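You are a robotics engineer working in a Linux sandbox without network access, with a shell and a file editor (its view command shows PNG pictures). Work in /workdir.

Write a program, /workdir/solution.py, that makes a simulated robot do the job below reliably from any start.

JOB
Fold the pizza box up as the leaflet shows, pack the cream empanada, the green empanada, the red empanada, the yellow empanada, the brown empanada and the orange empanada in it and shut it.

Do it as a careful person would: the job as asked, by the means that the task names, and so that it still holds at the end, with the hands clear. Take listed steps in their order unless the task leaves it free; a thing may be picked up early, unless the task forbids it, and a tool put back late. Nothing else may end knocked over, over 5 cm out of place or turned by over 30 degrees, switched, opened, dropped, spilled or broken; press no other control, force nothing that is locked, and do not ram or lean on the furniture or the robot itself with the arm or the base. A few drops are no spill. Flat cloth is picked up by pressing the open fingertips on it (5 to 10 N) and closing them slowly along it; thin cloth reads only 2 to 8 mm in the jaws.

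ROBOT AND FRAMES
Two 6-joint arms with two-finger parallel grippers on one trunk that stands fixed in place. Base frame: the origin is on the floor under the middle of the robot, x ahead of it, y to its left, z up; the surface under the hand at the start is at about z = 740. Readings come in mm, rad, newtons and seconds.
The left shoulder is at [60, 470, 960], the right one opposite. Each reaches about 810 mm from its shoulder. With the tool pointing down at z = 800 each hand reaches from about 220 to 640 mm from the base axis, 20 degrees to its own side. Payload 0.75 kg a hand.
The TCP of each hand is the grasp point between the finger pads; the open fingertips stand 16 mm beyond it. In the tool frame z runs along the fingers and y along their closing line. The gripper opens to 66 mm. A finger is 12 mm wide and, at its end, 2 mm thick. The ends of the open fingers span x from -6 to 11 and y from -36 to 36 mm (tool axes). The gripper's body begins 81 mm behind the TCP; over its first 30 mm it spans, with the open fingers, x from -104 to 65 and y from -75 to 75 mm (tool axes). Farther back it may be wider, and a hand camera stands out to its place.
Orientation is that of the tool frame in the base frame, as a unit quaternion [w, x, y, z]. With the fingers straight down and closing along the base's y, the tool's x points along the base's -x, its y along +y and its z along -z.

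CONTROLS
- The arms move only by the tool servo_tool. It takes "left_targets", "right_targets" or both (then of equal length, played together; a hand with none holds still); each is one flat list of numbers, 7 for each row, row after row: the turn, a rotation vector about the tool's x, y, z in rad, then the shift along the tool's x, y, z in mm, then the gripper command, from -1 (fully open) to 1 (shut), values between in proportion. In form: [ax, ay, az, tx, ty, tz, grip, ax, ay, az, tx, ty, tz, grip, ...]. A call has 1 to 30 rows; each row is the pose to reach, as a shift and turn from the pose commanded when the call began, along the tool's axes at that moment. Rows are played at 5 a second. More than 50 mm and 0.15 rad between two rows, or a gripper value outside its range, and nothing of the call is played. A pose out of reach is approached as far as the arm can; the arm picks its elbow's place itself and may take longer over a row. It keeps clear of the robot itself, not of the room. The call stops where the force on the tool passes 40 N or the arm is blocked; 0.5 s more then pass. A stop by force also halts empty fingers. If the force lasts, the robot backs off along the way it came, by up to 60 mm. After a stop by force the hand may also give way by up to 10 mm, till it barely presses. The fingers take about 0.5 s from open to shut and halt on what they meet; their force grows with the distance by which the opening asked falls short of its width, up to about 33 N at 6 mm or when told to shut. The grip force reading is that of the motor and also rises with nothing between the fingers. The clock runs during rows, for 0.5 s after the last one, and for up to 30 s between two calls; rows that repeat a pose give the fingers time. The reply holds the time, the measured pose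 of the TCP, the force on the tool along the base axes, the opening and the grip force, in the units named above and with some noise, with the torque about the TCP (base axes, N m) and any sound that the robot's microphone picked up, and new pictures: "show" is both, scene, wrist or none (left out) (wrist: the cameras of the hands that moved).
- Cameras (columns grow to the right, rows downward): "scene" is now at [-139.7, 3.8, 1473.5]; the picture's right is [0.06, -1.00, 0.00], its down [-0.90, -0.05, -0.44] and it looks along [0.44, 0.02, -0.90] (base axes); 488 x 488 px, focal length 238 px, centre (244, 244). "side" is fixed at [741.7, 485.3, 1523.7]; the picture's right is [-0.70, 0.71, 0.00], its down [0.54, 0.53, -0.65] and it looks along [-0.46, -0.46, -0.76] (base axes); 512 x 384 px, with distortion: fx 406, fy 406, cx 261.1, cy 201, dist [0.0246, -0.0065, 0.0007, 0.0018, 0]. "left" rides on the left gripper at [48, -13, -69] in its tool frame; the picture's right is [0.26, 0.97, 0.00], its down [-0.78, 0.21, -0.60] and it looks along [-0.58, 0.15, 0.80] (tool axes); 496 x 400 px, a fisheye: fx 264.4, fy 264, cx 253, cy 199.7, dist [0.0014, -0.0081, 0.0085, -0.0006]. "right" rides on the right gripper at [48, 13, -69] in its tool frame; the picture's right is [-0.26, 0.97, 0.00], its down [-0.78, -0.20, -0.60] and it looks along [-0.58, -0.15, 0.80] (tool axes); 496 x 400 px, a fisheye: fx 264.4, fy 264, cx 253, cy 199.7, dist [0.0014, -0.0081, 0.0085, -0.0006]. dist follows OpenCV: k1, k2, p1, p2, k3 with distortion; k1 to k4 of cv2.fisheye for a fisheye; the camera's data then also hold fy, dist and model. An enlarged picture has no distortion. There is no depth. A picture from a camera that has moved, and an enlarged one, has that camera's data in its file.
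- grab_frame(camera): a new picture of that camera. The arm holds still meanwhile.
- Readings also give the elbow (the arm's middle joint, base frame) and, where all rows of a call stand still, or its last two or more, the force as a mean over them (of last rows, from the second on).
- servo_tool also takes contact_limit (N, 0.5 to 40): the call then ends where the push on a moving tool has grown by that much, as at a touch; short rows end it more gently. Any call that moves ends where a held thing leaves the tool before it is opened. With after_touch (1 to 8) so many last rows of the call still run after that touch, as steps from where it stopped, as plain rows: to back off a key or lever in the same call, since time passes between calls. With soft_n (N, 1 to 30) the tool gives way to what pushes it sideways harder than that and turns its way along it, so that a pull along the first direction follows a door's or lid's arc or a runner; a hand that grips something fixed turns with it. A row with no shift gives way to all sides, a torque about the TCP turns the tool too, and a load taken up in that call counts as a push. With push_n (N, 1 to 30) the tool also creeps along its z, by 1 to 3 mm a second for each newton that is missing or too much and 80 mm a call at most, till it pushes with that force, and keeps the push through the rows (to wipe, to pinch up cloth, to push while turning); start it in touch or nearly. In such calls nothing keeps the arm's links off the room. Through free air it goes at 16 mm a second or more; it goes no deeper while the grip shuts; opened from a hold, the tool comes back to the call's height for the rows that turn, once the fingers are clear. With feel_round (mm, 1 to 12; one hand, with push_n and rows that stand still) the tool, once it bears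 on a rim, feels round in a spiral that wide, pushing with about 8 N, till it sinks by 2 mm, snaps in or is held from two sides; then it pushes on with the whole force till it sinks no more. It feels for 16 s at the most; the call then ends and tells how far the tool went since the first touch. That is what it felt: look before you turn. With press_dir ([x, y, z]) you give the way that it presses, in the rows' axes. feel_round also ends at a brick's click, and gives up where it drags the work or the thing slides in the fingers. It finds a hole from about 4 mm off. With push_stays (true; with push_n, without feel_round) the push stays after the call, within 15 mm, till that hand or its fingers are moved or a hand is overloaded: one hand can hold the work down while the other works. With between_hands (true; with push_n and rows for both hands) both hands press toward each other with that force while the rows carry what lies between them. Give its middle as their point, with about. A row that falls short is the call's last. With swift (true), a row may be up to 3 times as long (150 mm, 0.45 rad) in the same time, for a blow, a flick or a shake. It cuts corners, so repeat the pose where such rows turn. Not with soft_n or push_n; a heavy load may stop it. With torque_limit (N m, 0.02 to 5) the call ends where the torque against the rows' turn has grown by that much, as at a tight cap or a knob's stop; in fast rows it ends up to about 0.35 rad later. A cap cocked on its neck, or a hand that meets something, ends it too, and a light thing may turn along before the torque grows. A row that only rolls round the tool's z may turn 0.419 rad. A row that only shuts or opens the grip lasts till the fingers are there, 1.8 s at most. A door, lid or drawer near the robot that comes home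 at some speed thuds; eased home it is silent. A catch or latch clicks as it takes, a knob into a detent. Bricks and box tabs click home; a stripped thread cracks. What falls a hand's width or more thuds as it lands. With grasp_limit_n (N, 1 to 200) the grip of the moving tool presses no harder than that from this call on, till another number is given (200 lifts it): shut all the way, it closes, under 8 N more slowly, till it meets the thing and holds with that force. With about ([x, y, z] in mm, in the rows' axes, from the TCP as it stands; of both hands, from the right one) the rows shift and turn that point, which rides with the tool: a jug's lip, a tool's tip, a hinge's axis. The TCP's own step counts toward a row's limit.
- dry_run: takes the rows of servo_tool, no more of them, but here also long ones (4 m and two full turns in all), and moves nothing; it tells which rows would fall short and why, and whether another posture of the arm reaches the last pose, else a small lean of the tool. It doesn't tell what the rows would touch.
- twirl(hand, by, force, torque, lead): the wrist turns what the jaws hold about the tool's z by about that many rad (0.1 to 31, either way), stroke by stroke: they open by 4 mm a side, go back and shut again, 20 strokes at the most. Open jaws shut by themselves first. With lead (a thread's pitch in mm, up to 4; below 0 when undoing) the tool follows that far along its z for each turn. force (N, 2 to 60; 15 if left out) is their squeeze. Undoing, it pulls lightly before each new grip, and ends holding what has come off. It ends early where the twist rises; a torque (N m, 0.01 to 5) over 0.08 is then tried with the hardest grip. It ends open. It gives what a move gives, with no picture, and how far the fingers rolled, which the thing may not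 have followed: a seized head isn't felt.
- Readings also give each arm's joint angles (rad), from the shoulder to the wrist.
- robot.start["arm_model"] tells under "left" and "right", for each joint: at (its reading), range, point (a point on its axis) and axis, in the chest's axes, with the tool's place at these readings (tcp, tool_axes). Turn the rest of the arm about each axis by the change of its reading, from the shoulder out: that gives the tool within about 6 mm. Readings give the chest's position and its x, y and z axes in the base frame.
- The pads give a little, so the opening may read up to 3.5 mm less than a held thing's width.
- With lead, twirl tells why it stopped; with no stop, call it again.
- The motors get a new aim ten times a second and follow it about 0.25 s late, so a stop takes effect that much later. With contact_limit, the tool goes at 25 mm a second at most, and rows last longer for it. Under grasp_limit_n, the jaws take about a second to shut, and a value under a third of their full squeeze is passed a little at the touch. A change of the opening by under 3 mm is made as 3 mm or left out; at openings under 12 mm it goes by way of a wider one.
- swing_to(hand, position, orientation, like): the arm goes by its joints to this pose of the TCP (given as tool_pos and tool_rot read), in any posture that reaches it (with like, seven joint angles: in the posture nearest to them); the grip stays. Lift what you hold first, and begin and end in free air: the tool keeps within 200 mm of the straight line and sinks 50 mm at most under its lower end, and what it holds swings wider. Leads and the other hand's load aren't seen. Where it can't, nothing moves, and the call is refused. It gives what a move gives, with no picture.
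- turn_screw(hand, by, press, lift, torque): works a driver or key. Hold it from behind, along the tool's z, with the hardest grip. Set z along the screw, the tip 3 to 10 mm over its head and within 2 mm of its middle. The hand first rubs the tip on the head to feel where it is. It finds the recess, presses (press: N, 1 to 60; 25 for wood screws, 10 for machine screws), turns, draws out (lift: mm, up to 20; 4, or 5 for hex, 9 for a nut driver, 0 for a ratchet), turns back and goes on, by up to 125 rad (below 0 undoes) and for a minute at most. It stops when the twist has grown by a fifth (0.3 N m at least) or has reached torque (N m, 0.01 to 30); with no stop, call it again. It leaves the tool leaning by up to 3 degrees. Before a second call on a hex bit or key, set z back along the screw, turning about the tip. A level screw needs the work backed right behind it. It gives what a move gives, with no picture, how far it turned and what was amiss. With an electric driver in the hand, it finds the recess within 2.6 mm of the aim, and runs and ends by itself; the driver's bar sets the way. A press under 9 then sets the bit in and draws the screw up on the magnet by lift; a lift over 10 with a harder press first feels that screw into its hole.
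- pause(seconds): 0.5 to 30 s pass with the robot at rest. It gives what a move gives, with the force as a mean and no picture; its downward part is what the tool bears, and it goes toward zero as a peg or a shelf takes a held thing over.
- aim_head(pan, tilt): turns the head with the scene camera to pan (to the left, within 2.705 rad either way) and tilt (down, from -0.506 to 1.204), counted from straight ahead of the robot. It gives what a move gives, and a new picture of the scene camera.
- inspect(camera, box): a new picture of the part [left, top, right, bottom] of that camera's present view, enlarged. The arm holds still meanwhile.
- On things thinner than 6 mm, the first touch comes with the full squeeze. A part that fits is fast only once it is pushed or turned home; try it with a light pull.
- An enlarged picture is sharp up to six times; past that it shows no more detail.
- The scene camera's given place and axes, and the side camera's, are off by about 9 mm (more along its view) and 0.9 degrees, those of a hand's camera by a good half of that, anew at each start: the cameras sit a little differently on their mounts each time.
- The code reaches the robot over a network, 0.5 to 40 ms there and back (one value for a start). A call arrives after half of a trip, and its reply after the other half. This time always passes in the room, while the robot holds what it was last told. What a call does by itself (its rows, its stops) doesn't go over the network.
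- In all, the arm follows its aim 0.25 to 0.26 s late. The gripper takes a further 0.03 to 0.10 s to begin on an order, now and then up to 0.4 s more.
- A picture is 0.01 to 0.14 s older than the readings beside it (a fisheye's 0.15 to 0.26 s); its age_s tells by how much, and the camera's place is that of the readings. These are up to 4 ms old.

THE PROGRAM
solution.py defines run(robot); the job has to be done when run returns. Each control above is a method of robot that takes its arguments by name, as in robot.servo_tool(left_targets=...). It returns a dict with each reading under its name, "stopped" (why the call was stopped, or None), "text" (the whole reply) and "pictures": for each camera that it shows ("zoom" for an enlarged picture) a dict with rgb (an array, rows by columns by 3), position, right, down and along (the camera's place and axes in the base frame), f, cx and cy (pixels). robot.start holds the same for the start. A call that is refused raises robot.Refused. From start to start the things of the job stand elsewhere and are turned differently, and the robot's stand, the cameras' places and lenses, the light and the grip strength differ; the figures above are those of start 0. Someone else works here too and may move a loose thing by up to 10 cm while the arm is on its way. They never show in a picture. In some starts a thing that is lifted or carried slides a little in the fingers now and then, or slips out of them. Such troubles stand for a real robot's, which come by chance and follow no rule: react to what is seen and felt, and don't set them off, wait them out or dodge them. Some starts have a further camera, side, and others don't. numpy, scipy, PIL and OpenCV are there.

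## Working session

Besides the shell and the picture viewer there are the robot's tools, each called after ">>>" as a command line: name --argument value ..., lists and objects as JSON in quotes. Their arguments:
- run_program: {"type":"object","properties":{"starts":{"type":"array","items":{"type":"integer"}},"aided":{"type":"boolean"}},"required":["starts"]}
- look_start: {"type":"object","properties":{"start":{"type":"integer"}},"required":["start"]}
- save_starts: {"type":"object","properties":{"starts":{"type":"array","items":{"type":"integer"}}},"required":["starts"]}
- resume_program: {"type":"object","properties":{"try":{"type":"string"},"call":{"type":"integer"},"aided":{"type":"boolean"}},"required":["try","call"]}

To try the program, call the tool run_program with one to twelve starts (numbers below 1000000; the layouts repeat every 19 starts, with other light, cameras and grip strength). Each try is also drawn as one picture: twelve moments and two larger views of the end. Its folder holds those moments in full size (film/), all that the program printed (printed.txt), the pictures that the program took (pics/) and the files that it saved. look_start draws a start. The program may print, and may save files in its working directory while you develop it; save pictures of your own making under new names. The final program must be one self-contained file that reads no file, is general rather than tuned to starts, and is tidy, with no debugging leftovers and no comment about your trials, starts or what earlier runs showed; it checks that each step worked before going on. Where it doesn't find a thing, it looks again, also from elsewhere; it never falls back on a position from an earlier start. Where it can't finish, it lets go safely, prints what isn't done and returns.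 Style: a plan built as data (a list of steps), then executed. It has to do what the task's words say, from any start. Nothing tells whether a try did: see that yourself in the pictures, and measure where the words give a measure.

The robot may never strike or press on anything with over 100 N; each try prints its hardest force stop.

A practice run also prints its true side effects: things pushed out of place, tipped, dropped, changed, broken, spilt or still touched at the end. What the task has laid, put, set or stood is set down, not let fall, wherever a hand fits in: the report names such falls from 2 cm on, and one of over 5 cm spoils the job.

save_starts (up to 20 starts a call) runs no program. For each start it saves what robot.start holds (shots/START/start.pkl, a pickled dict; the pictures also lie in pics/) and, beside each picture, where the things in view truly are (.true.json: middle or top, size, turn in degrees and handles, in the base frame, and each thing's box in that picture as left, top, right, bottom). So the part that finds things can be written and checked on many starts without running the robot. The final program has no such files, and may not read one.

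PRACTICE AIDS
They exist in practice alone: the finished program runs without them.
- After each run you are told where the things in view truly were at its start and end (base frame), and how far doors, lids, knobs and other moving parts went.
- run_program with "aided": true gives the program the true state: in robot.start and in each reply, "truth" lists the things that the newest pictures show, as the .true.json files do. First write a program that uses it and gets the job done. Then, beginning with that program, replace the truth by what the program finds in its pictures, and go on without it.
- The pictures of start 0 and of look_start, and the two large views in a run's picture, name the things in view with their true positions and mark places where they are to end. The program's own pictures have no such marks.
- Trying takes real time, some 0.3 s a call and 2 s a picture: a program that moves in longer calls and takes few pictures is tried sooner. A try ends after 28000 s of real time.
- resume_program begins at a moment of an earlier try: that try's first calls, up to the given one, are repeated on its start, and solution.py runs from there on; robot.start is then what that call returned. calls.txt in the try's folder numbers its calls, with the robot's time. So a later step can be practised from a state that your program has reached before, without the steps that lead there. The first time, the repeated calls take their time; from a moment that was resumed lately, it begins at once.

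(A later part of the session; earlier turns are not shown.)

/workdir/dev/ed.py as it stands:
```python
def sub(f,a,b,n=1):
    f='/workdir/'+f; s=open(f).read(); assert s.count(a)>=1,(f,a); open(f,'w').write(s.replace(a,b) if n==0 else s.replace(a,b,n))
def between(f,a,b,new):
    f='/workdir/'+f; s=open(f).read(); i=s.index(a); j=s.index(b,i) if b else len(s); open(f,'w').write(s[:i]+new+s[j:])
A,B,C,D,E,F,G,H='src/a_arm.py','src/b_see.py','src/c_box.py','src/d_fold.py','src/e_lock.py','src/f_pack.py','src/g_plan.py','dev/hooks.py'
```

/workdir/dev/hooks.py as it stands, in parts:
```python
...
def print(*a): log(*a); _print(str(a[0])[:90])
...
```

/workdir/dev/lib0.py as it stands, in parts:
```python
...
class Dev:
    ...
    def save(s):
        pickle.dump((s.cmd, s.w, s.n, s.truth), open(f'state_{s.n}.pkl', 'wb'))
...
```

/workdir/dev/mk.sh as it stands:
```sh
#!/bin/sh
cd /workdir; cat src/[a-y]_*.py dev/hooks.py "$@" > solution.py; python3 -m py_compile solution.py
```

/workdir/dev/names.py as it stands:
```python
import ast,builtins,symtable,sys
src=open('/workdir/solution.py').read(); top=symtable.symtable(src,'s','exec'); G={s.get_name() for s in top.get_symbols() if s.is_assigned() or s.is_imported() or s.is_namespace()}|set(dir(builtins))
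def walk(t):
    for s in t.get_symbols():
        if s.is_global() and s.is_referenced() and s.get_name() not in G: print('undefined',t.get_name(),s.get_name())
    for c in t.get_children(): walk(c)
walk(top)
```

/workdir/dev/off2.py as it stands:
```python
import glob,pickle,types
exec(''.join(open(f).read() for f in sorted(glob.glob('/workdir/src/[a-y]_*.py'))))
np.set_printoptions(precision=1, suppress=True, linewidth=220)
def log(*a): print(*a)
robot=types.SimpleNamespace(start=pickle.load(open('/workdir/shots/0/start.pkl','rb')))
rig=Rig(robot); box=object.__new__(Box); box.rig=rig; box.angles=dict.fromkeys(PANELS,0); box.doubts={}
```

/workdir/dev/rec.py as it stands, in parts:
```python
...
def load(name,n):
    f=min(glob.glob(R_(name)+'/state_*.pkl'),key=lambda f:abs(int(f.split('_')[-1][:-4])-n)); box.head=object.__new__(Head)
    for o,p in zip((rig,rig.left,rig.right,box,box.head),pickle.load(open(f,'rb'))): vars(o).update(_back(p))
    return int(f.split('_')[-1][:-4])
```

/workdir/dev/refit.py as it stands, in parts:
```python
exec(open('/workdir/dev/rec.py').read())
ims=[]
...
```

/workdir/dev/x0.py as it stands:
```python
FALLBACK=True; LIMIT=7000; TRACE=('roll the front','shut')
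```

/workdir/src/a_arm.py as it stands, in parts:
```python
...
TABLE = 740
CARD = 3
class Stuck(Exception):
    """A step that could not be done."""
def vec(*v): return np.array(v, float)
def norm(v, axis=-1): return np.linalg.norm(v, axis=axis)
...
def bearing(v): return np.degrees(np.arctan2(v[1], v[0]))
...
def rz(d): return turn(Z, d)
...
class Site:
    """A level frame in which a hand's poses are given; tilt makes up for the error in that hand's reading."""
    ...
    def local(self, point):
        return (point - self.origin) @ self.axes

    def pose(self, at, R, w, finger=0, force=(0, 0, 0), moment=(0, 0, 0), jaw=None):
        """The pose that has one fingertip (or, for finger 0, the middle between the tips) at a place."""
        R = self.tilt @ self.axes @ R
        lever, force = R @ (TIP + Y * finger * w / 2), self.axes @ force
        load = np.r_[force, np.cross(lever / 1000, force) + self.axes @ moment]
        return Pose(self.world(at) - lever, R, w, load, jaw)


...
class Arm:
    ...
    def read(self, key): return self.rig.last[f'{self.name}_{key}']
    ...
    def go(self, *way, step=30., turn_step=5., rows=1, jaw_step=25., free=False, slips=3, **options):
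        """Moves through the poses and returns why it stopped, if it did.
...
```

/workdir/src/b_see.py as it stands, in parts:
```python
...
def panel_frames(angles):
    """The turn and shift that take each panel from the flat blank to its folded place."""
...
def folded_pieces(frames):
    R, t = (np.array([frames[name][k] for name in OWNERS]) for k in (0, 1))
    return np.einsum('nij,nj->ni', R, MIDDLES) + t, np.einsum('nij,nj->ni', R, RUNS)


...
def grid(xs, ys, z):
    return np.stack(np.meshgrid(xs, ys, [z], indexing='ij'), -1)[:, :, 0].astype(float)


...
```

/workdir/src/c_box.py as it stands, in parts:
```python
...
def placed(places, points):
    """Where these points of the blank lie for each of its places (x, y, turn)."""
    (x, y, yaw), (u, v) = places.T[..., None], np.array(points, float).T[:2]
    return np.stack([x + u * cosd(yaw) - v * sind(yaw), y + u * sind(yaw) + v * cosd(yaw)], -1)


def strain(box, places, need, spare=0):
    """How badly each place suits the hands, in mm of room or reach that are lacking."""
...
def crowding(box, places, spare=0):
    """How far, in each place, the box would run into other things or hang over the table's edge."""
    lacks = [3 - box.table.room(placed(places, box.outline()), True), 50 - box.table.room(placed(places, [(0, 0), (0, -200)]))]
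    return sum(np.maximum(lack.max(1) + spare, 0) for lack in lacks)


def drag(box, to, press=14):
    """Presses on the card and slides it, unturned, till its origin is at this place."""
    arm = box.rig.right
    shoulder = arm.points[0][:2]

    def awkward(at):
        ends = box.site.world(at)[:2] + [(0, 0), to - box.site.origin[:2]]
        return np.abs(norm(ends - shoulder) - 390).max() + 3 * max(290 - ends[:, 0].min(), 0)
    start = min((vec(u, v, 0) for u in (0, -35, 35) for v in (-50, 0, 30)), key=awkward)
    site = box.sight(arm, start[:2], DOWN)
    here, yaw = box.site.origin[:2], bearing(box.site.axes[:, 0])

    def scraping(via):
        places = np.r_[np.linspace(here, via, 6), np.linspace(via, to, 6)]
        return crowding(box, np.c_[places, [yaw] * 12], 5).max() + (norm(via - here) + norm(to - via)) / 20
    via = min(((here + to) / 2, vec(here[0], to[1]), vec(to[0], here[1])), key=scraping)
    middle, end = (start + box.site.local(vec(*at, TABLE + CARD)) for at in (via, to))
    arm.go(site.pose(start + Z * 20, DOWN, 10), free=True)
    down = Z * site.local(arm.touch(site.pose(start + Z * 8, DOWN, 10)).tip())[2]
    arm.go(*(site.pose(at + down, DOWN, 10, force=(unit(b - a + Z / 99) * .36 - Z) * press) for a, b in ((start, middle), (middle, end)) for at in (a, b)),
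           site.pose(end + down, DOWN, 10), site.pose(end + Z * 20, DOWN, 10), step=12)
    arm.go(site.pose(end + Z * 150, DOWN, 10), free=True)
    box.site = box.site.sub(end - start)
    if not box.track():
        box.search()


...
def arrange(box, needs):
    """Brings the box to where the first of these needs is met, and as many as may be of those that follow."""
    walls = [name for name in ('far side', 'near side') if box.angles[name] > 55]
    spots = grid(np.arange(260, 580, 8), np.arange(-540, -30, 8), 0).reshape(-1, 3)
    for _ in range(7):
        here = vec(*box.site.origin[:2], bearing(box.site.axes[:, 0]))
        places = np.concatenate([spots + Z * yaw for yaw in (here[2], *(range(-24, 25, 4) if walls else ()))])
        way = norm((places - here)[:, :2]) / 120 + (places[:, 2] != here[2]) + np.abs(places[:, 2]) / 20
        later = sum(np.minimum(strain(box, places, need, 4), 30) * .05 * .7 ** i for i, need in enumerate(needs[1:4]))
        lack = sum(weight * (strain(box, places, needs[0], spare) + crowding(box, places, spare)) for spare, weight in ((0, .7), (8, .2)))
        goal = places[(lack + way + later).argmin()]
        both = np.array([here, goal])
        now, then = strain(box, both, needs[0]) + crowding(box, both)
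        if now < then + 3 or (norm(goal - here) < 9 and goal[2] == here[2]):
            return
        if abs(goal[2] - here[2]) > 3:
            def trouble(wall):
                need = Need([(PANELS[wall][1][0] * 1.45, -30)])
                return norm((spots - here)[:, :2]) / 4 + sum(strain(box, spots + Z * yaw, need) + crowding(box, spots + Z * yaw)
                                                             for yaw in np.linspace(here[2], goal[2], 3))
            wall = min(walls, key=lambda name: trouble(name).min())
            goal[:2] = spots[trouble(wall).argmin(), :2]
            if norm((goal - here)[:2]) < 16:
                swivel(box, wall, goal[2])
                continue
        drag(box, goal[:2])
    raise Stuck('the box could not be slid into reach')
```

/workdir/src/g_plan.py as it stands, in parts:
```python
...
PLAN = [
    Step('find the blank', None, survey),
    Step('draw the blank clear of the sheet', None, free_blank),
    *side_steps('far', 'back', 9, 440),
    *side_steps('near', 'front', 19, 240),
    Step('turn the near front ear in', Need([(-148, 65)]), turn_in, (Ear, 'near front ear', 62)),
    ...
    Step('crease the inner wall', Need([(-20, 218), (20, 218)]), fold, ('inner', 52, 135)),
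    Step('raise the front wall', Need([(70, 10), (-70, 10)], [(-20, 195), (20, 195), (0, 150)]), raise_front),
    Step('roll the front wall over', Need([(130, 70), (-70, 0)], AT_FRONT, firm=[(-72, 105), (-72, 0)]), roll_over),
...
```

```bash
cd /workdir; cat dev/plansim.py; python3 - <<'EOF'
from PIL import Image
ims=[Image.open('/workdir/runs/138_start46/film/'+f) for f in ('00_0s.png','08_743s.png','09_873s.png')]
print(ims[0].size)
w,h=ims[0].size; s=520/w
M=Image.new('RGB',(3*520,int(h*s)))
for i,im in enumerate(ims): M.paste(im.resize((520,int(h*s))),(i*520,0))
M.save('/workdir/tmp/m.png')
EOF
```

```text
exec(open('/workdir/dev/off2.py').read())
import sys
src=open('/workdir/dev/hooks.py').read(); exec(src[src.index('def _back'):src.index('STEP, ARRANGED, RESUME')])
def load(n):
    for run in sorted(glob.glob('/workdir/runs/1[1-9]*_start*'))[::-1]:
        if int(run.split('start')[-1])%19!=n: continue
        fs=sorted(glob.glob(run+'/state_*.pkl'),key=lambda f:int(f.split('_')[-1][:-4]))
        if not fs or not fs[0].endswith('_2.pkl'): continue
        for f in fs[:3]:
            st=_back(pickle.load(open(f,'rb'))[3])
            if st.get('table'): return st
def drag(box,to): box.site=Site(vec(*to,743),box.site.axes); OUT.append('d')
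def swivel(box,wall,yaw): box.site=Site(box.site.origin,rz(yaw)); OUT.append('s')
AFTER={'raise the far side':{'far side':85},'raise the near side':{'near side':85},'crease the inner':{'inner':70},'raise the front':{'front':40},'roll the':{'front':90,'top':90,'inner':90,'far side':90,'near side':90},'bend the back':{'back':14},'far wing':{'far wing':90},'near wing':{'near wing':90},'the flap':{'flap':55},'raise the back':{'back':33,'lid':10}}
for e in ('near front','near back','far front','far back'): AFTER['turn the '+e]={e+' ear':75}
for n in range(19):
    st=load(n)
    if not st: print(n,'none'); continue
    vars(box).update(st); box.angles=dict.fromkeys(PANELS,0); T=box.table
    P=grid(np.arange(0,1000,5),np.arange(-1200,700,5),0); part=(T.maps[0]>0)|(P[...,0]<T.NEAR_STRIP)|(P[...,1]<T.RIGHT_STRIP)
    T.maps[1]=5*(distance_transform_edt(part)-distance_transform_edt(~part))
    cov=-T.room(np.array([box.site.world((u,207,0)) for u in range(-96,97,12)]),True).min()
    line='%2d '%n; moves=0
    if cov>0: box.site=box.site.sub((0,-cov-35,0))
    for i,s in enumerate(PLAN):
        if s.need:
            OUT=[]
            try: arrange(box,[l.need for l in PLAN[i:] if l.need])
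            except Stuck: OUT.append('STUCK')
            here=vec(*box.site.origin[:2],bearing(box.site.axes[:,0]))[None]; a,b=strain(box,here,s.need._replace(stretch=0))[0],crowding(box,here)[0]; moves+=len(OUT)
            L=norm(placed(here,AT_FRONT)-(60,470)).max()
            e=1
            try:
                if s.act is fold: f=Flap(box,s.arguments[0]); e=f.arm.ease([f.pose(30*(l>0),l,46) for l in range(-8,45,7)])[0]
                if s.act is turn_in: f=s.arguments[0](box,s.arguments[1]); e=f.arm.ease([f.pose(*t) for t in f.SWEEP])[0]
                if s.act is bend: e=Pinch(box,s.arguments[0]).ease+.1
            except Stuck: e=-9
            nm=''.join(w[0] for w in s.name.split() if w!='the')[:5]
            if a+b>6 or e<.12 or 'roll' in s.name or 'STUCK' in OUT or 'slide' in s.name: line+=' %s:%s(%d,%d,%d)%s%s%s'%(nm,''.join(OUT),*here[0],'!%d/%d'%(a,b) if a+b>6 else '','L%d'%L if s.need.left else '','e%.2f'%e if e<.12 else '')
        for k,v in AFTER.items():
            if k in s.name: box.angles.update(v)
    print(line,'moves',moves)
(640, 400)
```

View /workdir/tmp/m.png

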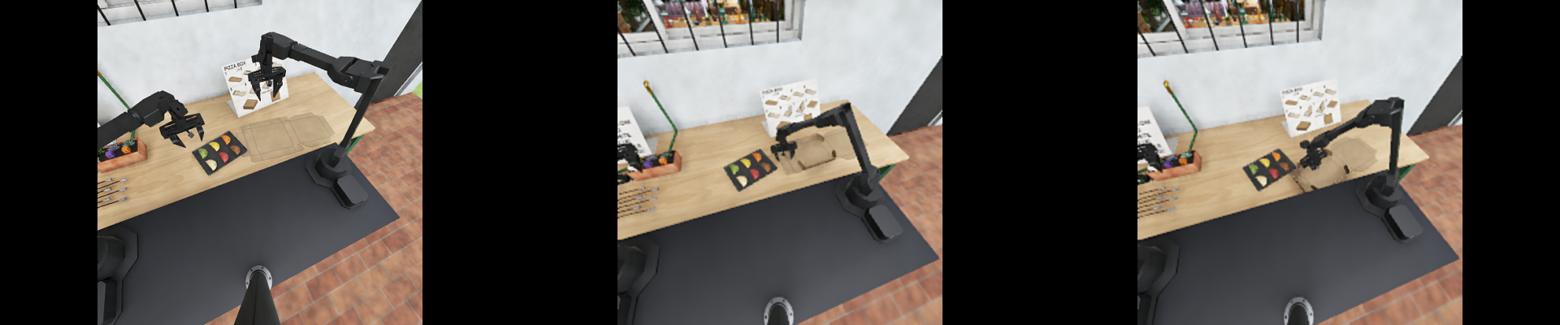

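```bash
cd /workdir; grep -E "track" runs/138_start46/log.txt | awk '$1>555 && $1<650' | sed 's/  */ /g; s/ err.*//; s/track 0...//' | tr '\n' '|'; cat > tmp/t.py <<'EOF'
exec(open('/workdir/dev/rec.py').read())
print(load('138_start46',562),box.site.origin)
def drag(box,to): box.site=Site(vec(*to,743),box.site.axes); print('d',to); P.append(vec(*to,bearing(box.site.axes[:,0])))
def swivel(box,wall,yaw): box.site=Site(box.site.origin,rz(yaw)); print('s',yaw); P.append(vec(*box.site.origin[:2],yaw))
i=[s.name for s in PLAN].index('raise the front wall'); P=[]
arrange(box,[l.need for l in PLAN[i:] if l.need])
im=np.dstack([(box.table.maps[0]>0)*120+(box.table.maps[1]>0)*100]*3).astype(np.uint8)[30:150,70:280]; im=cv2.resize(im,None,fx=4,fy=4,interpolation=0)
for p,c in zip(P+[vec(315,-304,17)],[(255,0,0),(0,150,0),(0,0,255),(255,0,255)]):
    for x,y in placed(p[None],folded_pieces(panel_frames(box.angles))[0])[0]: cv2.circle(im,(int(((y+1200)/5-70+.5)*4),int((x/5-30+.5)*4)),1,c,-1)
Image.fromarray(im[::-1,::-1]).save('/workdir/tmp/m.png')
for p in P+[vec(300,-355,10),vec(315,-304,17),vec(290,-330,12)]: print(p,strain(box,p[None],PLAN[i].need),crowding(box,p[None]),crowding(box,p[None],8))
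EOF
python3 tmp/t.py
```

```text
560  [ 434. -421.] 4|565  [ 434. -421.] 4|573  [ 437. -420.] 15|576  [ 437. -420.] 15|586  [ 315. -305.] 18|588  [ 316. -305.] 18|598  [ 315. -304.] 17|600  [ 315. -304.] 17|610  [ 315. -304.] 17|612  [ 315. -304.] 17|622  [ 315. -304.] 17|624  [ 315. -304.] 17|634  [ 314. -303.] 17|636  [ 315. -303.] 17|646  [ 313. -301.] 16|649  [ 313. -301.] 16|562 [ 434.2 -420.6  743. ]
s 16.0
d [ 300. -292.]
[ 434.2 -420.6   16. ] [35.8] [0.] [0.]
[ 300. -292.   16.] [4.8] [0.] [6.2]
[ 300. -355.   10.] [41.9] [0.] [0.]
[ 315. -304.   17.] [5.4] [9.1] [17.1]
[ 290. -330.   12.] [39.4] [0.] [0.]
```

View /workdir/tmp/m.png

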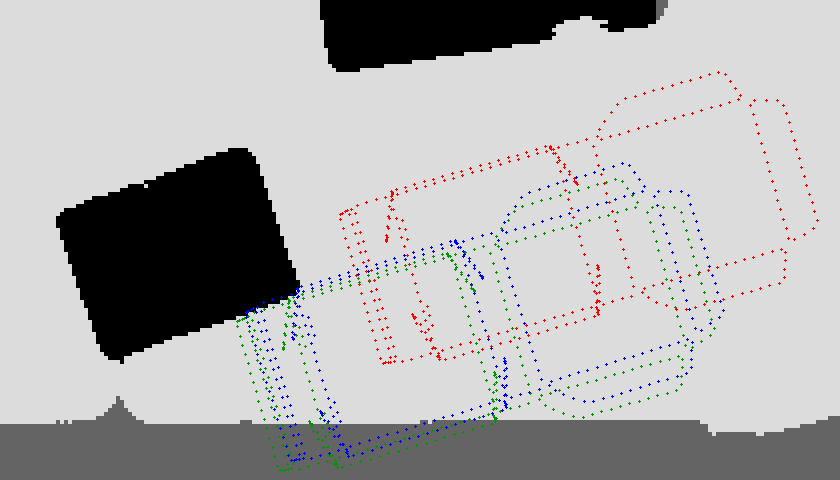

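```bash
cd /workdir; cat > tmp/e.py <<'EOF'
exec(open('dev/ed.py').read())
sub(C,'''def drag(box, to, press=14):''','''def detour(box, to):
    """The place by way of which the box gets to another one with the least scraping."""
    here, yaw = box.site.origin[:2], bearing(box.site.axes[:, 0])

    def scraping(via):
        places = np.c_[np.r_[np.linspace(here, via, 10), np.linspace(via, to, 10)], [yaw] * 20]
        return norm(np.diff(places, axis=0)) @ (1 + (crowding(box, places[1:], 16) / 10) ** 2)
    return min((here + to) / 2 + grid(*[np.linspace(-.7, .7, 9)] * 2, 0)[..., :2].reshape(-1, 2) * norm(to - here), key=scraping)


def drag(box, to, press=14):''')
between(C,"""    here, yaw = box.site.origin[:2], bearing(box.site.axes[:, 0])

    def scraping(via):
        places = np.r_[np.linspace(here, via, 6)""","    arm.go(site.pose(start + Z * 20","""    middle, end = (start + box.site.local(vec(*at, TABLE + CARD)) for at in (detour(box, to), to))
""")
sub(C,"""        drag(box, goal[:2])
    raise Stuck('the box could not be slid into reach')""","""        drag(box, goal[:2])
        if norm(box.site.origin[:2] - here[:2]) < 4:
            return""")
EOF
python3 tmp/e.py; cat > tmp/t2.py <<'EOF'
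exec(open('/workdir/dev/rec.py').read())
load('138_start46',562); box.site=Site(box.site.origin,rz(16)); print(detour(box,vec(300,-292)),detour(box,vec(400,-400)))
EOF
python3 tmp/t2.py; echo "LIMIT=7000; TRACE=('shut',)" > dev/x0.py; sh dev/mk.sh dev/x0.py; python3 dev/names.py
```

```text
[ 302.  -388.8] [ 417.1 -410.3]
```

>>> run_program --starts '[43,47,49,50,53,55,56,57,61,64,65,73]' --aided true

```text
start 43: the program ran to its end; ended at 21 s after 19 calls; force stops 0; side effects: none; picture: runs/139_start43/film.png
truly, at the start (base frame, mm): pizza box middle [477.0, -319.0, 741.0], turned 142.0 degrees; empanada middle [405.0, 211.0, 754.0], turned -143.0 degrees; pizza box inside top [476.0, -320.0, 743.0], turned 142.0 degrees; empanada middle [487.0, 264.0, 754.0], turned -153.0 degrees; empanada middle [447.0, 145.0, 754.0], turned -150.0 degrees; empanada middle [530.0, 199.0, 754.0], turned -140.0 degrees; empanada middle [490.0, 80.0, 754.0], turned -142.0 degrees; empanada middle [572.0, 134.0, 754.0], turned -151.0 degrees; pizza box right side middle [378.0, -242.0, 741.0], turned to 0.0 degrees (shut 90.0, open 0.0); baking sheet middle [488.0, 173.0, 744.0], turned -147.0 degrees; pizza box right front ear middle [459.0, -137.0, 741.0], turned to 0.0 degrees (shut 90.0, open 0.0); pizza box right back ear middle [298.0, -344.0, 741.0], turned to 0.0 degrees (shut 90.0, open 0.0); pizza box front wall middle [557.0, -215.0, 741.0], turned to -0.0 degrees (shut 90.0, open 0.0); pizza box wall top middle [574.0, -194.0, 741.0], turned to 0.0 degrees (shut 90.0, open 0.0); pizza box inner wall middle [591.0, -172.0, 741.0], turned to 0.0 degrees (shut 90.0, open 0.0); pizza box back wall middle [397.0, -422.0, 741.0],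 turned to -0.0 degrees (shut 90.0, open 0.0)
truly, at the end (base frame, mm): pizza box middle [477.0, -319.0, 741.0], turned 142.0 degrees; empanada middle [405.0, 211.0, 754.0], turned -143.0 degrees; pizza box inside top [476.0, -320.0, 743.0], turned 142.0 degrees; empanada middle [487.0, 264.0, 754.0], turned -153.0 degrees; empanada middle [447.0, 145.0, 754.0], turned -150.0 degrees; empanada middle [530.0, 199.0, 754.0], turned -140.0 degrees; empanada middle [490.0, 80.0, 754.0], turned -142.0 degrees; empanada middle [572.0, 134.0, 754.0], turned -151.0 degrees; pizza box back wall middle [397.0, -422.0, 741.0], turned to -0.0 degrees (shut 90.0, open 0.0); pizza box right back ear middle [298.0, -344.0, 741.0], turned to 0.0 degrees (shut 90.0, open 0.0); pizza box right side middle [378.0, -242.0, 741.0], turned to 0.0 degrees (shut 90.0, open 0.0); pizza box left back ear middle [496.0, -498.0, 741.0], turned to 0.0 degrees (shut 90.0, open 0.0); pizza box lid middle [320.0, -521.0, 741.0], turned to 0.0 degrees (shut 90.0, open 0.0); pizza box right lid wing middle [226.0, -452.0, 741.0], turned to 0.0 degrees (shut 90.0, open 0.0); pizza box left side middle [576.0, -396.0, 741.0], turned to 0.0 degrees (shut 90.0, open 0.0); pizza box front wall middle [557.0, -215.0, 741.0], turned to -0.0 degrees (shut 90.0, open 0.0)
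truly, parts that move: pizza box right side turns from 90 (shut) to 0 (open) degrees: 0 at the start, 0 to 0 on the way, 0 at the end; pizza box right front ear turns from 90 (shut) to 0 (open) degrees: 0 at the start, 0 to 0 on the way, 0 at the end; pizza box right back ear turns from 90 (shut) to 0 (open) degrees: 0 at the start, 0 to 0 on the way, 0 at the end; pizza box front wall turns from 90 (shut) to 0 (open) degrees: -0 at the start, -0 to -0 on the way, -0 at the end; pizza box wall top turns from 90 (shut) to 0 (open) degrees: 0 at the start, 0 to 0 on the way, 0 at the end; pizza box inner wall turns from 90 (shut) to 0 (open) degrees: 0 at the start, 0 to 0 on the way, 0 at the end; pizza box back wall turns from 90 (shut) to 0 (open) degrees: -0 at the start, -0 to -0 on the way, -0 at the end; pizza box lid flap turns from 90 (shut) to 0 (open) degrees: 0 at the start, 0 to 0 on the way, 0 at the end
CRASH r: slice indices must be integers or None or have an __index__ method
0 troubles

start 47: the program ran to its end; ended at 33 s after 31 calls; force stops 0; side effects: none; picture: runs/139_start47/film.png
truly, at the start (base frame, mm): pizza box middle [360.0, -299.0, 741.0], turned -151.0 degrees; empanada middle [499.0, 275.0, 754.0], turned 100.0 degrees; pizza box inside top [361.0, -300.0, 743.0], turned -151.0 degrees; empanada middle [509.0, 177.0, 754.0], turned 90.0 degrees; empanada middle [421.0, 267.0, 754.0], turned 93.0 degrees; empanada middle [431.0, 168.0, 754.0], turned 103.0 degrees; empanada middle [344.0, 259.0, 754.0], turned 101.0 degrees; empanada middle [354.0, 160.0, 754.0], turned 92.0 degrees; baking sheet middle [428.0, 218.0, 744.0], turned 96.0 degrees; pizza box inner wall middle [269.0, -137.0, 741.0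], turned to 0.0 degrees (shut 90.0, open 0.0); pizza box wall top middle [283.0, -161.0, 741.0], turned to 0.0 degrees (shut 90.0, open 0.0); pizza box front wall middle [296.0, -185.0, 741.0], turned to -0.0 degrees (shut 90.0, open 0.0); pizza box left front ear middle [405.0, -122.0, 741.0], turned to -0.0 degrees (shut 90.0, open 0.0); pizza box right front ear middle [186.0, -245.0, 741.0], turned to -0.0 degrees (shut 90.0, open 0.0); pizza box left side middle [470.0, -237.0, 741.0], turned to 0.0 degrees (shut 90.0, open 0.0); pizza box right side middle [251.0, -360.0, 741.0], turned to 0.0 degrees (shut 90.0, open 0.0)
truly, at the end (base frame, mm): pizza box middle [360.0, -299.0, 741.0], turned -151.0 degrees; empanada middle [499.0, 275.0, 754.0], turned 100.0 degrees; pizza box inside top [361.0, -300.0, 743.0], turned -151.0 degrees; empanada middle [509.0, 177.0, 754.0], turned 90.0 degrees; empanada middle [421.0, 267.0, 754.0], turned 93.0 degrees; empanada middle [431.0, 168.0, 754.0], turned 103.0 degrees; empanada middle [344.0, 259.0, 754.0], turned 101.0 degrees; empanada middle [354.0, 160.0, 754.0], turned 92.0 degrees; pizza box back wall middle [424.0, -413.0, 741.0], turned to -0.0 degrees (shut 90.0, open 0.0); pizza box right back ear middle [315.0, -474.0, 741.0], turned to 0.0 degrees (shut 90.0, open 0.0); pizza box right side middle [251.0, -360.0, 741.0], turned to 0.0 degrees (shut 90.0, open 0.0); pizza box lid middle [486.0, -522.0, 741.0], turned to 0.0 degrees (shut 90.0, open 0.0); pizza box right lid wing middle [386.0, -582.0, 741.0], turned to 0.0 degrees (shut 90.0, open 0.0); pizza box left back ear middle [533.0, -351.0, 741.0], turned to 0.0 degrees (shut 90.0, open 0.0); pizza box left side middle [470.0, -237.0, 741.0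], turned to 0.0 degrees (shut 90.0, open 0.0); pizza box front wall middle [296.0, -185.0, 741.0], turned to -0.0 degrees (shut 90.0, open 0.0)
truly, parts that move: pizza box inner wall turns from 90 (shut) to 0 (open) degrees: 0 at the start, 0 to 0 on the way, 0 at the end; pizza box wall top turns from 90 (shut) to 0 (open) degrees: 0 at the start, 0 to 0 on the way, 0 at the end; pizza box front wall turns from 90 (shut) to 0 (open) degrees: -0 at the start, -0 to -0 on the way, -0 at the end; pizza box left front ear turns from 90 (shut) to 0 (open) degrees: -0 at the start, -0 to -0 on the way, -0 at the end; pizza box right front ear turns from 90 (shut) to 0 (open) degrees: -0 at the start, -0 to -0 on the way, -0 at the end; pizza box left side turns from 90 (shut) to 0 (open) degrees: 0 at the start, 0 to 0 on the way, 0 at the end; pizza box right side turns from 90 (shut) to 0 (open) degrees: 0 at the start, 0 to 0 on the way, 0 at the end; pizza box right lid wing turns from 90 (shut) to 0 (open) degrees: 0 at the start, 0 to 0 on the way, 0 at the end
CRASH r: slice indices must be integers or None or have an __index__ method
0 troubles

start 49: the program ran to its end; ended at 33 s after 30 calls; force stops 0; side effects: none; picture: runs/139_start49/film.png
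truly, at the start (base frame, mm): pizza box middle [366.0, -150.0, 741.0], turned 178.0 degrees; empanada middle [599.0, 167.0, 754.0], turned 46.0 degrees; pizza box inside top [366.0, -151.0, 743.0], turned 178.0 degrees; empanada middle [526.0, 101.0, 754.0], turned 36.0 degrees; empanada middle [547.0, 225.0, 754.0], turned 39.0 degrees; empanada middle [473.0, 159.0, 754.0], turned 49.0 degrees; empanada middle [495.0, 283.0, 754.0], turned 47.0 degrees; empanada middle [422.0, 218.0, 754.0], turned 38.0 degrees; pizza box front wall middle [372.0, -19.0, 741.0], turned to -0.0 degrees (shut 90.0, open 0.0); pizza box wall top middle [373.0, 8.0, 741.0], turned to 0.0 degrees (shut 90.0, open 0.0); pizza box inner wall middle [374.0, 35.0, 741.0], turned to 0.0 degrees (shut 90.0, open 0.0); pizza box right front ear middle [246.0, -12.0, 741.0], turned to -0.0 degrees (shut 90.0, open 0.0); pizza box right side middle [240.0, -144.0, 741.0], turned to 0.0 degrees (shut 90.0, open 0.0); pizza box left front ear middle [497.0, -23.0, 741.0], turned to -0.0 degrees (shut 90.0, open 0.0); pizza box left side middle [491.0, -155.0, 741.0], turned to 0.0 degrees (shut 90.0, open 0.0); pizza box back wall middle [360.0, -280.0, 741.0], turned to -0.0 degrees (shut 90.0, open 0.0)
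truly, at the end (base frame, mm): pizza box middle [366.0, -150.0, 741.0], turned 178.0 degrees; empanada middle [599.0, 167.0, 754.0], turned 46.0 degrees; pizza box inside top [366.0, -151.0, 743.0], turned 178.0 degrees; empanada middle [526.0, 101.0, 754.0], turned 36.0 degrees; empanada middle [547.0, 225.0, 754.0], turned 39.0 degrees; empanada middle [473.0, 159.0, 754.0], turned 49.0 degrees; empanada middle [495.0, 283.0, 754.0], turned 47.0 degrees; empanada middle [422.0, 218.0, 754.0], turned 38.0 degrees; pizza box back wall middle [360.0, -280.0, 741.0], turned to -0.0 degrees (shut 90.0, open 0.0); pizza box right back ear middle [235.0, -274.0, 741.0], turned to 0.0 degrees (shut 90.0, open 0.0); pizza box right side middle [240.0, -144.0, 741.0], turned to 0.0 degrees (shut 90.0, open 0.0); pizza box lid middle [355.0, -406.0, 741.0], turned to 0.0 degrees (shut 90.0, open 0.0); pizza box left back ear middle [486.0, -285.0, 741.0], turned to 0.0 degrees (shut 90.0, open 0.0); pizza box right lid wing middle [239.0, -404.0, 741.0], turned to 0.0 degrees (shut 90.0, open 0.0); pizza box left side middle [491.0, -155.0, 741.0], turned to 0.0 degrees (shut 90.0, open 0.0); pizza box left lid wing middle [471.0, -414.0, 741.0], turned to 0.0 degrees (shut 90.0, open 0.0)
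truly, parts that move: pizza box front wall turns from 90 (shut) to 0 (open) degrees: -0 at the start, -0 to -0 on the way, -0 at the end; pizza box wall top turns from 90 (shut) to 0 (open) degrees: 0 at the start, 0 to 0 on the way, 0 at the end; pizza box inner wall turns from 90 (shut) to 0 (open) degrees: 0 at the start, 0 to 0 on the way, 0 at the end; pizza box right front ear turns from 90 (shut) to 0 (open) degrees: -0 at the start, -0 to -0 on the way, -0 at the end; pizza box right side turns from 90 (shut) to 0 (open) degrees: 0 at the start, 0 to 0 on the way, 0 at the end; pizza box left front ear turns from 90 (shut) to 0 (open) degrees: -0 at the start, -0 to -0 on the way, -0 at the end; pizza box left side turns from 90 (shut) to 0 (open) degrees: 0 at the start, 0 to 0 on the way, 0 at the end; pizza box back wall turns from 90 (shut) to 0 (open) degrees: -0 at the start, -0 to -0 on the way, -0 at the end
CRASH r: slice indices must be integers or None or have an __index__ method
0 troubles

start 50: the program ran to its end; ended at 16 s after 16 calls; force stops 0; side effects: none; picture: runs/139_start50/film.png
truly, at the start (base frame, mm): pizza box middle [453.0, -266.0, 741.0], turned 166.0 degrees; empanada middle [552.0, 11.0, 754.0], turned -8.0 degrees; pizza box inside top [453.0, -268.0, 743.0], turned 166.0 degrees; empanada middle [455.0, 31.0, 754.0], turned -18.0 degrees; empanada middle [568.0, 88.0, 754.0], turned -15.0 degrees; empanada middle [471.0, 108.0, 754.0], turned -5.0 degrees; empanada middle [584.0, 164.0, 754.0], turned -7.0 degrees; empanada middle [487.0, 184.0, 754.0], turned -16.0 degrees; pizza box right side middle [331.0, -236.0, 741.0], turned to 0.0 degrees (shut 90.0, open 0.0); pizza box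 right front ear middle [363.0, -108.0, 741.0], turned to -0.0 degrees (shut 90.0, open 0.0); pizza box front wall middle [485.0, -139.0, 741.0], turned to -0.0 degrees (shut 90.0, open 0.0); pizza box right back ear middle [300.0, -362.0, 741.0], turned to 0.0 degrees (shut 90.0, open 0.0); pizza box wall top middle [491.0, -113.0, 741.0], turned to 0.0 degrees (shut 90.0, open 0.0); pizza box back wall middle [422.0, -393.0, 741.0], turned to -0.0 degrees (shut 90.0, open 0.0); pizza box inner wall middle [498.0, -87.0, 741.0], turned to 0.0 degrees (shut 90.0, open 0.0); baking sheet middle [519.0, 96.0, 744.0], turned -12.0 degrees
truly, at the end (base frame, mm): pizza box middle [453.0, -266.0, 741.0], turned 166.0 degrees; empanada middle [552.0, 11.0, 754.0], turned -8.0 degrees; pizza box inside top [453.0, -268.0, 743.0], turned 166.0 degrees; empanada middle [455.0, 31.0, 754.0], turned -18.0 degrees; empanada middle [568.0, 88.0, 754.0], turned -15.0 degrees; empanada middle [471.0, 108.0, 754.0], turned -5.0 degrees; empanada middle [584.0, 164.0, 754.0], turned -7.0 degrees; empanada middle [487.0, 184.0, 754.0], turned -16.0 degrees; pizza box back wall middle [422.0, -393.0, 741.0], turned to -0.0 degrees (shut 90.0, open 0.0); pizza box right back ear middle [300.0, -362.0, 741.0], turned to 0.0 degrees (shut 90.0, open 0.0); pizza box right side middle [331.0, -236.0, 741.0], turned to 0.0 degrees (shut 90.0, open 0.0); pizza box lid middle [391.0, -515.0, 741.0], turned to 0.0 degrees (shut 90.0, open 0.0); pizza box right lid wing middle [278.0, -490.0, 741.0], turned to 0.0 degrees (shut 90.0, open 0.0); pizza box left back ear middle [544.0, -423.0, 741.0], turned to 0.0 degrees (shut 90.0, open 0.0); pizza box left side middle [575.0, -297.0, 741.0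], turned to 0.0 degrees (shut 90.0, open 0.0); pizza box front wall middle [485.0, -139.0, 741.0], turned to -0.0 degrees (shut 90.0, open 0.0)
truly, parts that move: pizza box right side turns from 90 (shut) to 0 (open) degrees: 0 at the start, 0 to 0 on the way, 0 at the end; pizza box right front ear turns from 90 (shut) to 0 (open) degrees: -0 at the start, -0 to -0 on the way, -0 at the end; pizza box front wall turns from 90 (shut) to 0 (open) degrees: -0 at the start, -0 to -0 on the way, -0 at the end; pizza box right back ear turns from 90 (shut) to 0 (open) degrees: 0 at the start, 0 to 0 on the way, 0 at the end; pizza box wall top turns from 90 (shut) to 0 (open) degrees: 0 at the start, 0 to 0 on the way, 0 at the end; pizza box back wall turns from 90 (shut) to 0 (open) degrees: -0 at the start, -0 to -0 on the way, -0 at the end; pizza box inner wall turns from 90 (shut) to 0 (open) degrees: 0 at the start, 0 to 0 on the way, 0 at the end; pizza box left side turns from 90 (shut) to 0 (open) degrees: 0 at the start, 0 to 0 on the way, 0 at the end
CRASH r: slice indices must be integers or None or have an __index__ method
0 troubles

start 53: the program ran to its end; ended at 21 s after 19 calls; force stops 0; side effects: none; picture: runs/139_start53/film.png
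truly, at the start (base frame, mm): pizza box middle [461.0, -187.0, 741.0], turned 173.0 degrees; empanada middle [414.0, 131.0, 754.0], turned -107.0 degrees; pizza box inside top [461.0, -189.0, 743.0], turned 173.0 degrees; empanada middle [449.0, 224.0, 754.0], turned -117.0 degrees; empanada middle [487.0, 104.0, 754.0], turned -114.0 degrees; empanada middle [522.0, 196.0, 754.0], turned -104.0 degrees; empanada middle [560.0, 76.0, 754.0], turned -106.0 degrees; empanada middle [595.0, 169.0, 754.0], turned -115.0 degrees; pizza box right side middle [337.0, -173.0, 741.0], turned to 0.0 degrees (shut 90.0, open 0.0); pizza box right front ear middle [352.0, -41.0, 741.0], turned to -0.0 degrees (shut 90.0, open 0.0); pizza box front wall middle [476.0, -57.0, 741.0], turned to -0.0 degrees (shut 90.0, open 0.0); pizza box right back ear middle [322.0, -302.0, 741.0], turned to 0.0 degrees (shut 90.0, open 0.0); pizza box wall top middle [479.0, -30.0, 741.0], turned to 0.0 degrees (shut 90.0, open 0.0); pizza box back wall middle [447.0, -317.0, 741.0], turned to -0.0 degrees (shut 90.0, open 0.0); baking sheet middle [503.0, 151.0, 744.0], turned -111.0 degrees; pizza box inner wall middle [482.0, -3.0, 741.0], turned to 0.0 degrees (shut 90.0, open 0.0)
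truly, at the end (base frame, mm): pizza box middle [461.0, -187.0, 741.0], turned 173.0 degrees; empanada middle [414.0, 131.0, 754.0], turned -107.0 degrees; pizza box inside top [461.0, -189.0, 743.0], turned 173.0 degrees; empanada middle [449.0, 224.0, 754.0], turned -117.0 degrees; empanada middle [487.0, 104.0, 754.0], turned -114.0 degrees; empanada middle [522.0, 196.0, 754.0], turned -104.0 degrees; empanada middle [560.0, 76.0, 754.0], turned -106.0 degrees; empanada middle [595.0, 169.0, 754.0], turned -115.0 degrees; pizza box back wall middle [447.0, -317.0, 741.0], turned to -0.0 degrees (shut 90.0, open 0.0); pizza box right back ear middle [322.0, -302.0, 741.0], turned to 0.0 degrees (shut 90.0, open 0.0); pizza box right side middle [337.0, -173.0, 741.0], turned to 0.0 degrees (shut 90.0, open 0.0); pizza box lid middle [432.0, -442.0, 741.0], turned to 0.0 degrees (shut 90.0, open 0.0); pizza box left back ear middle [571.0, -331.0, 741.0], turned to 0.0 degrees (shut 90.0, open 0.0); pizza box right lid wing middle [317.0, -432.0, 741.0], turned to 0.0 degrees (shut 90.0, open 0.0); pizza box left side middle [586.0, -201.0, 741.0], turned to 0.0 degrees (shut 90.0, open 0.0); pizza box front wall middle [476.0, -57.0, 741.0], turned to -0.0 degrees (shut 90.0, open 0.0)
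truly, parts that move: pizza box right side turns from 90 (shut) to 0 (open) degrees: 0 at the start, 0 to 0 on the way, 0 at the end; pizza box right front ear turns from 90 (shut) to 0 (open) degrees: -0 at the start, -0 to -0 on the way, -0 at the end; pizza box front wall turns from 90 (shut) to 0 (open) degrees: -0 at the start, -0 to -0 on the way, -0 at the end; pizza box right back ear turns from 90 (shut) to 0 (open) degrees: 0 at the start, 0 to 0 on the way, 0 at the end; pizza box wall top turns from 90 (shut) to 0 (open) degrees: 0 at the start, 0 to 0 on the way, 0 at the end; pizza box back wall turns from 90 (shut) to 0 (open) degrees: -0 at the start, -0 to -0 on the way, -0 at the end; pizza box inner wall turns from 90 (shut) to 0 (open) degrees: 0 at the start, 0 to 0 on the way, 0 at the end; pizza box left side turns from 90 (shut) to 0 (open) degrees: 0 at the start, 0 to 0 on the way, 0 at the end
CRASH r: slice indices must be integers or None or have an __index__ method
0 troubles

start 55: the program ran to its end; ended at 17 s after 16 calls; force stops 0; side effects: none; picture: runs/139_start55/film.png
truly, at the start (base frame, mm): pizza box middle [407.0, -245.0, 741.0], turned 175.0 degrees; empanada middle [455.0, 90.0, 754.0], turned -120.0 degrees; pizza box inside top [407.0, -247.0, 743.0], turned 175.0 degrees; empanada middle [510.0, 172.0, 754.0], turned -130.0 degrees; empanada middle [520.0, 47.0, 754.0], turned -127.0 degrees; empanada middle [575.0, 129.0, 754.0], turned -117.0 degrees; empanada middle [584.0, 3.0, 754.0], turned -119.0 degrees; empanada middle [639.0, 85.0, 754.0], turned -128.0 degrees; pizza box front wall middle [419.0, -115.0, 741.0], turned to -0.0 degrees (shut 90.0, open 0.0); pizza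 box wall top middle [421.0, -88.0, 741.0], turned to 0.0 degrees (shut 90.0, open 0.0); pizza box inner wall middle [423.0, -61.0, 741.0], turned to 0.0 degrees (shut 90.0, open 0.0); pizza box right front ear middle [294.0, -102.0, 741.0], turned to -0.0 degrees (shut 90.0, open 0.0); pizza box right side middle [282.0, -234.0, 741.0], turned to 0.0 degrees (shut 90.0, open 0.0); pizza box left front ear middle [544.0, -125.0, 741.0], turned to -0.0 degrees (shut 90.0, open 0.0); pizza box left side middle [532.0, -257.0, 741.0], turned to 0.0 degrees (shut 90.0, open 0.0); pizza box back wall middle [395.0, -376.0, 741.0], turned to -0.0 degrees (shut 90.0, open 0.0)
truly, at the end (base frame, mm): pizza box middle [407.0, -245.0, 741.0], turned 175.0 degrees; empanada middle [455.0, 90.0, 754.0], turned -120.0 degrees; pizza box inside top [407.0, -247.0, 743.0], turned 175.0 degrees; empanada middle [510.0, 172.0, 754.0], turned -130.0 degrees; empanada middle [520.0, 47.0, 754.0], turned -127.0 degrees; empanada middle [575.0, 129.0, 754.0], turned -117.0 degrees; empanada middle [584.0, 3.0, 754.0], turned -119.0 degrees; empanada middle [639.0, 85.0, 754.0], turned -128.0 degrees; pizza box back wall middle [395.0, -376.0, 741.0], turned to -0.0 degrees (shut 90.0, open 0.0); pizza box right back ear middle [270.0, -364.0, 741.0], turned to 0.0 degrees (shut 90.0, open 0.0); pizza box right side middle [282.0, -234.0, 741.0], turned to 0.0 degrees (shut 90.0, open 0.0); pizza box lid middle [384.0, -501.0, 741.0], turned to 0.0 degrees (shut 90.0, open 0.0); pizza box left back ear middle [520.0, -386.0, 741.0], turned to 0.0 degrees (shut 90.0, open 0.0); pizza box right lid wing middle [268.0, -494.0, 741.0], turned to 0.0 degrees (shut 90.0, open 0.0); pizza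 box left side middle [532.0, -257.0, 741.0], turned to 0.0 degrees (shut 90.0, open 0.0); pizza box left lid wing middle [499.0, -514.0, 741.0], turned to 0.0 degrees (shut 90.0, open 0.0)
truly, parts that move: pizza box front wall turns from 90 (shut) to 0 (open) degrees: -0 at the start, -0 to -0 on the way, -0 at the end; pizza box wall top turns from 90 (shut) to 0 (open) degrees: 0 at the start, 0 to 0 on the way, 0 at the end; pizza box inner wall turns from 90 (shut) to 0 (open) degrees: 0 at the start, 0 to 0 on the way, 0 at the end; pizza box right front ear turns from 90 (shut) to 0 (open) degrees: -0 at the start, -0 to -0 on the way, -0 at the end; pizza box right side turns from 90 (shut) to 0 (open) degrees: 0 at the start, 0 to 0 on the way, 0 at the end; pizza box left front ear turns from 90 (shut) to 0 (open) degrees: -0 at the start, -0 to -0 on the way, -0 at the end; pizza box left side turns from 90 (shut) to 0 (open) degrees: 0 at the start, 0 to 0 on the way, 0 at the end; pizza box back wall turns from 90 (shut) to 0 (open) degrees: -0 at the start, -0 to -0 on the way, -0 at the end
CRASH r: slice indices must be integers or None or have an __index__ method
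0 troubles

start 56: the program ran to its end; ended at 33 s after 31 calls; force stops 0; side effects: none; picture: runs/139_start56/film.png
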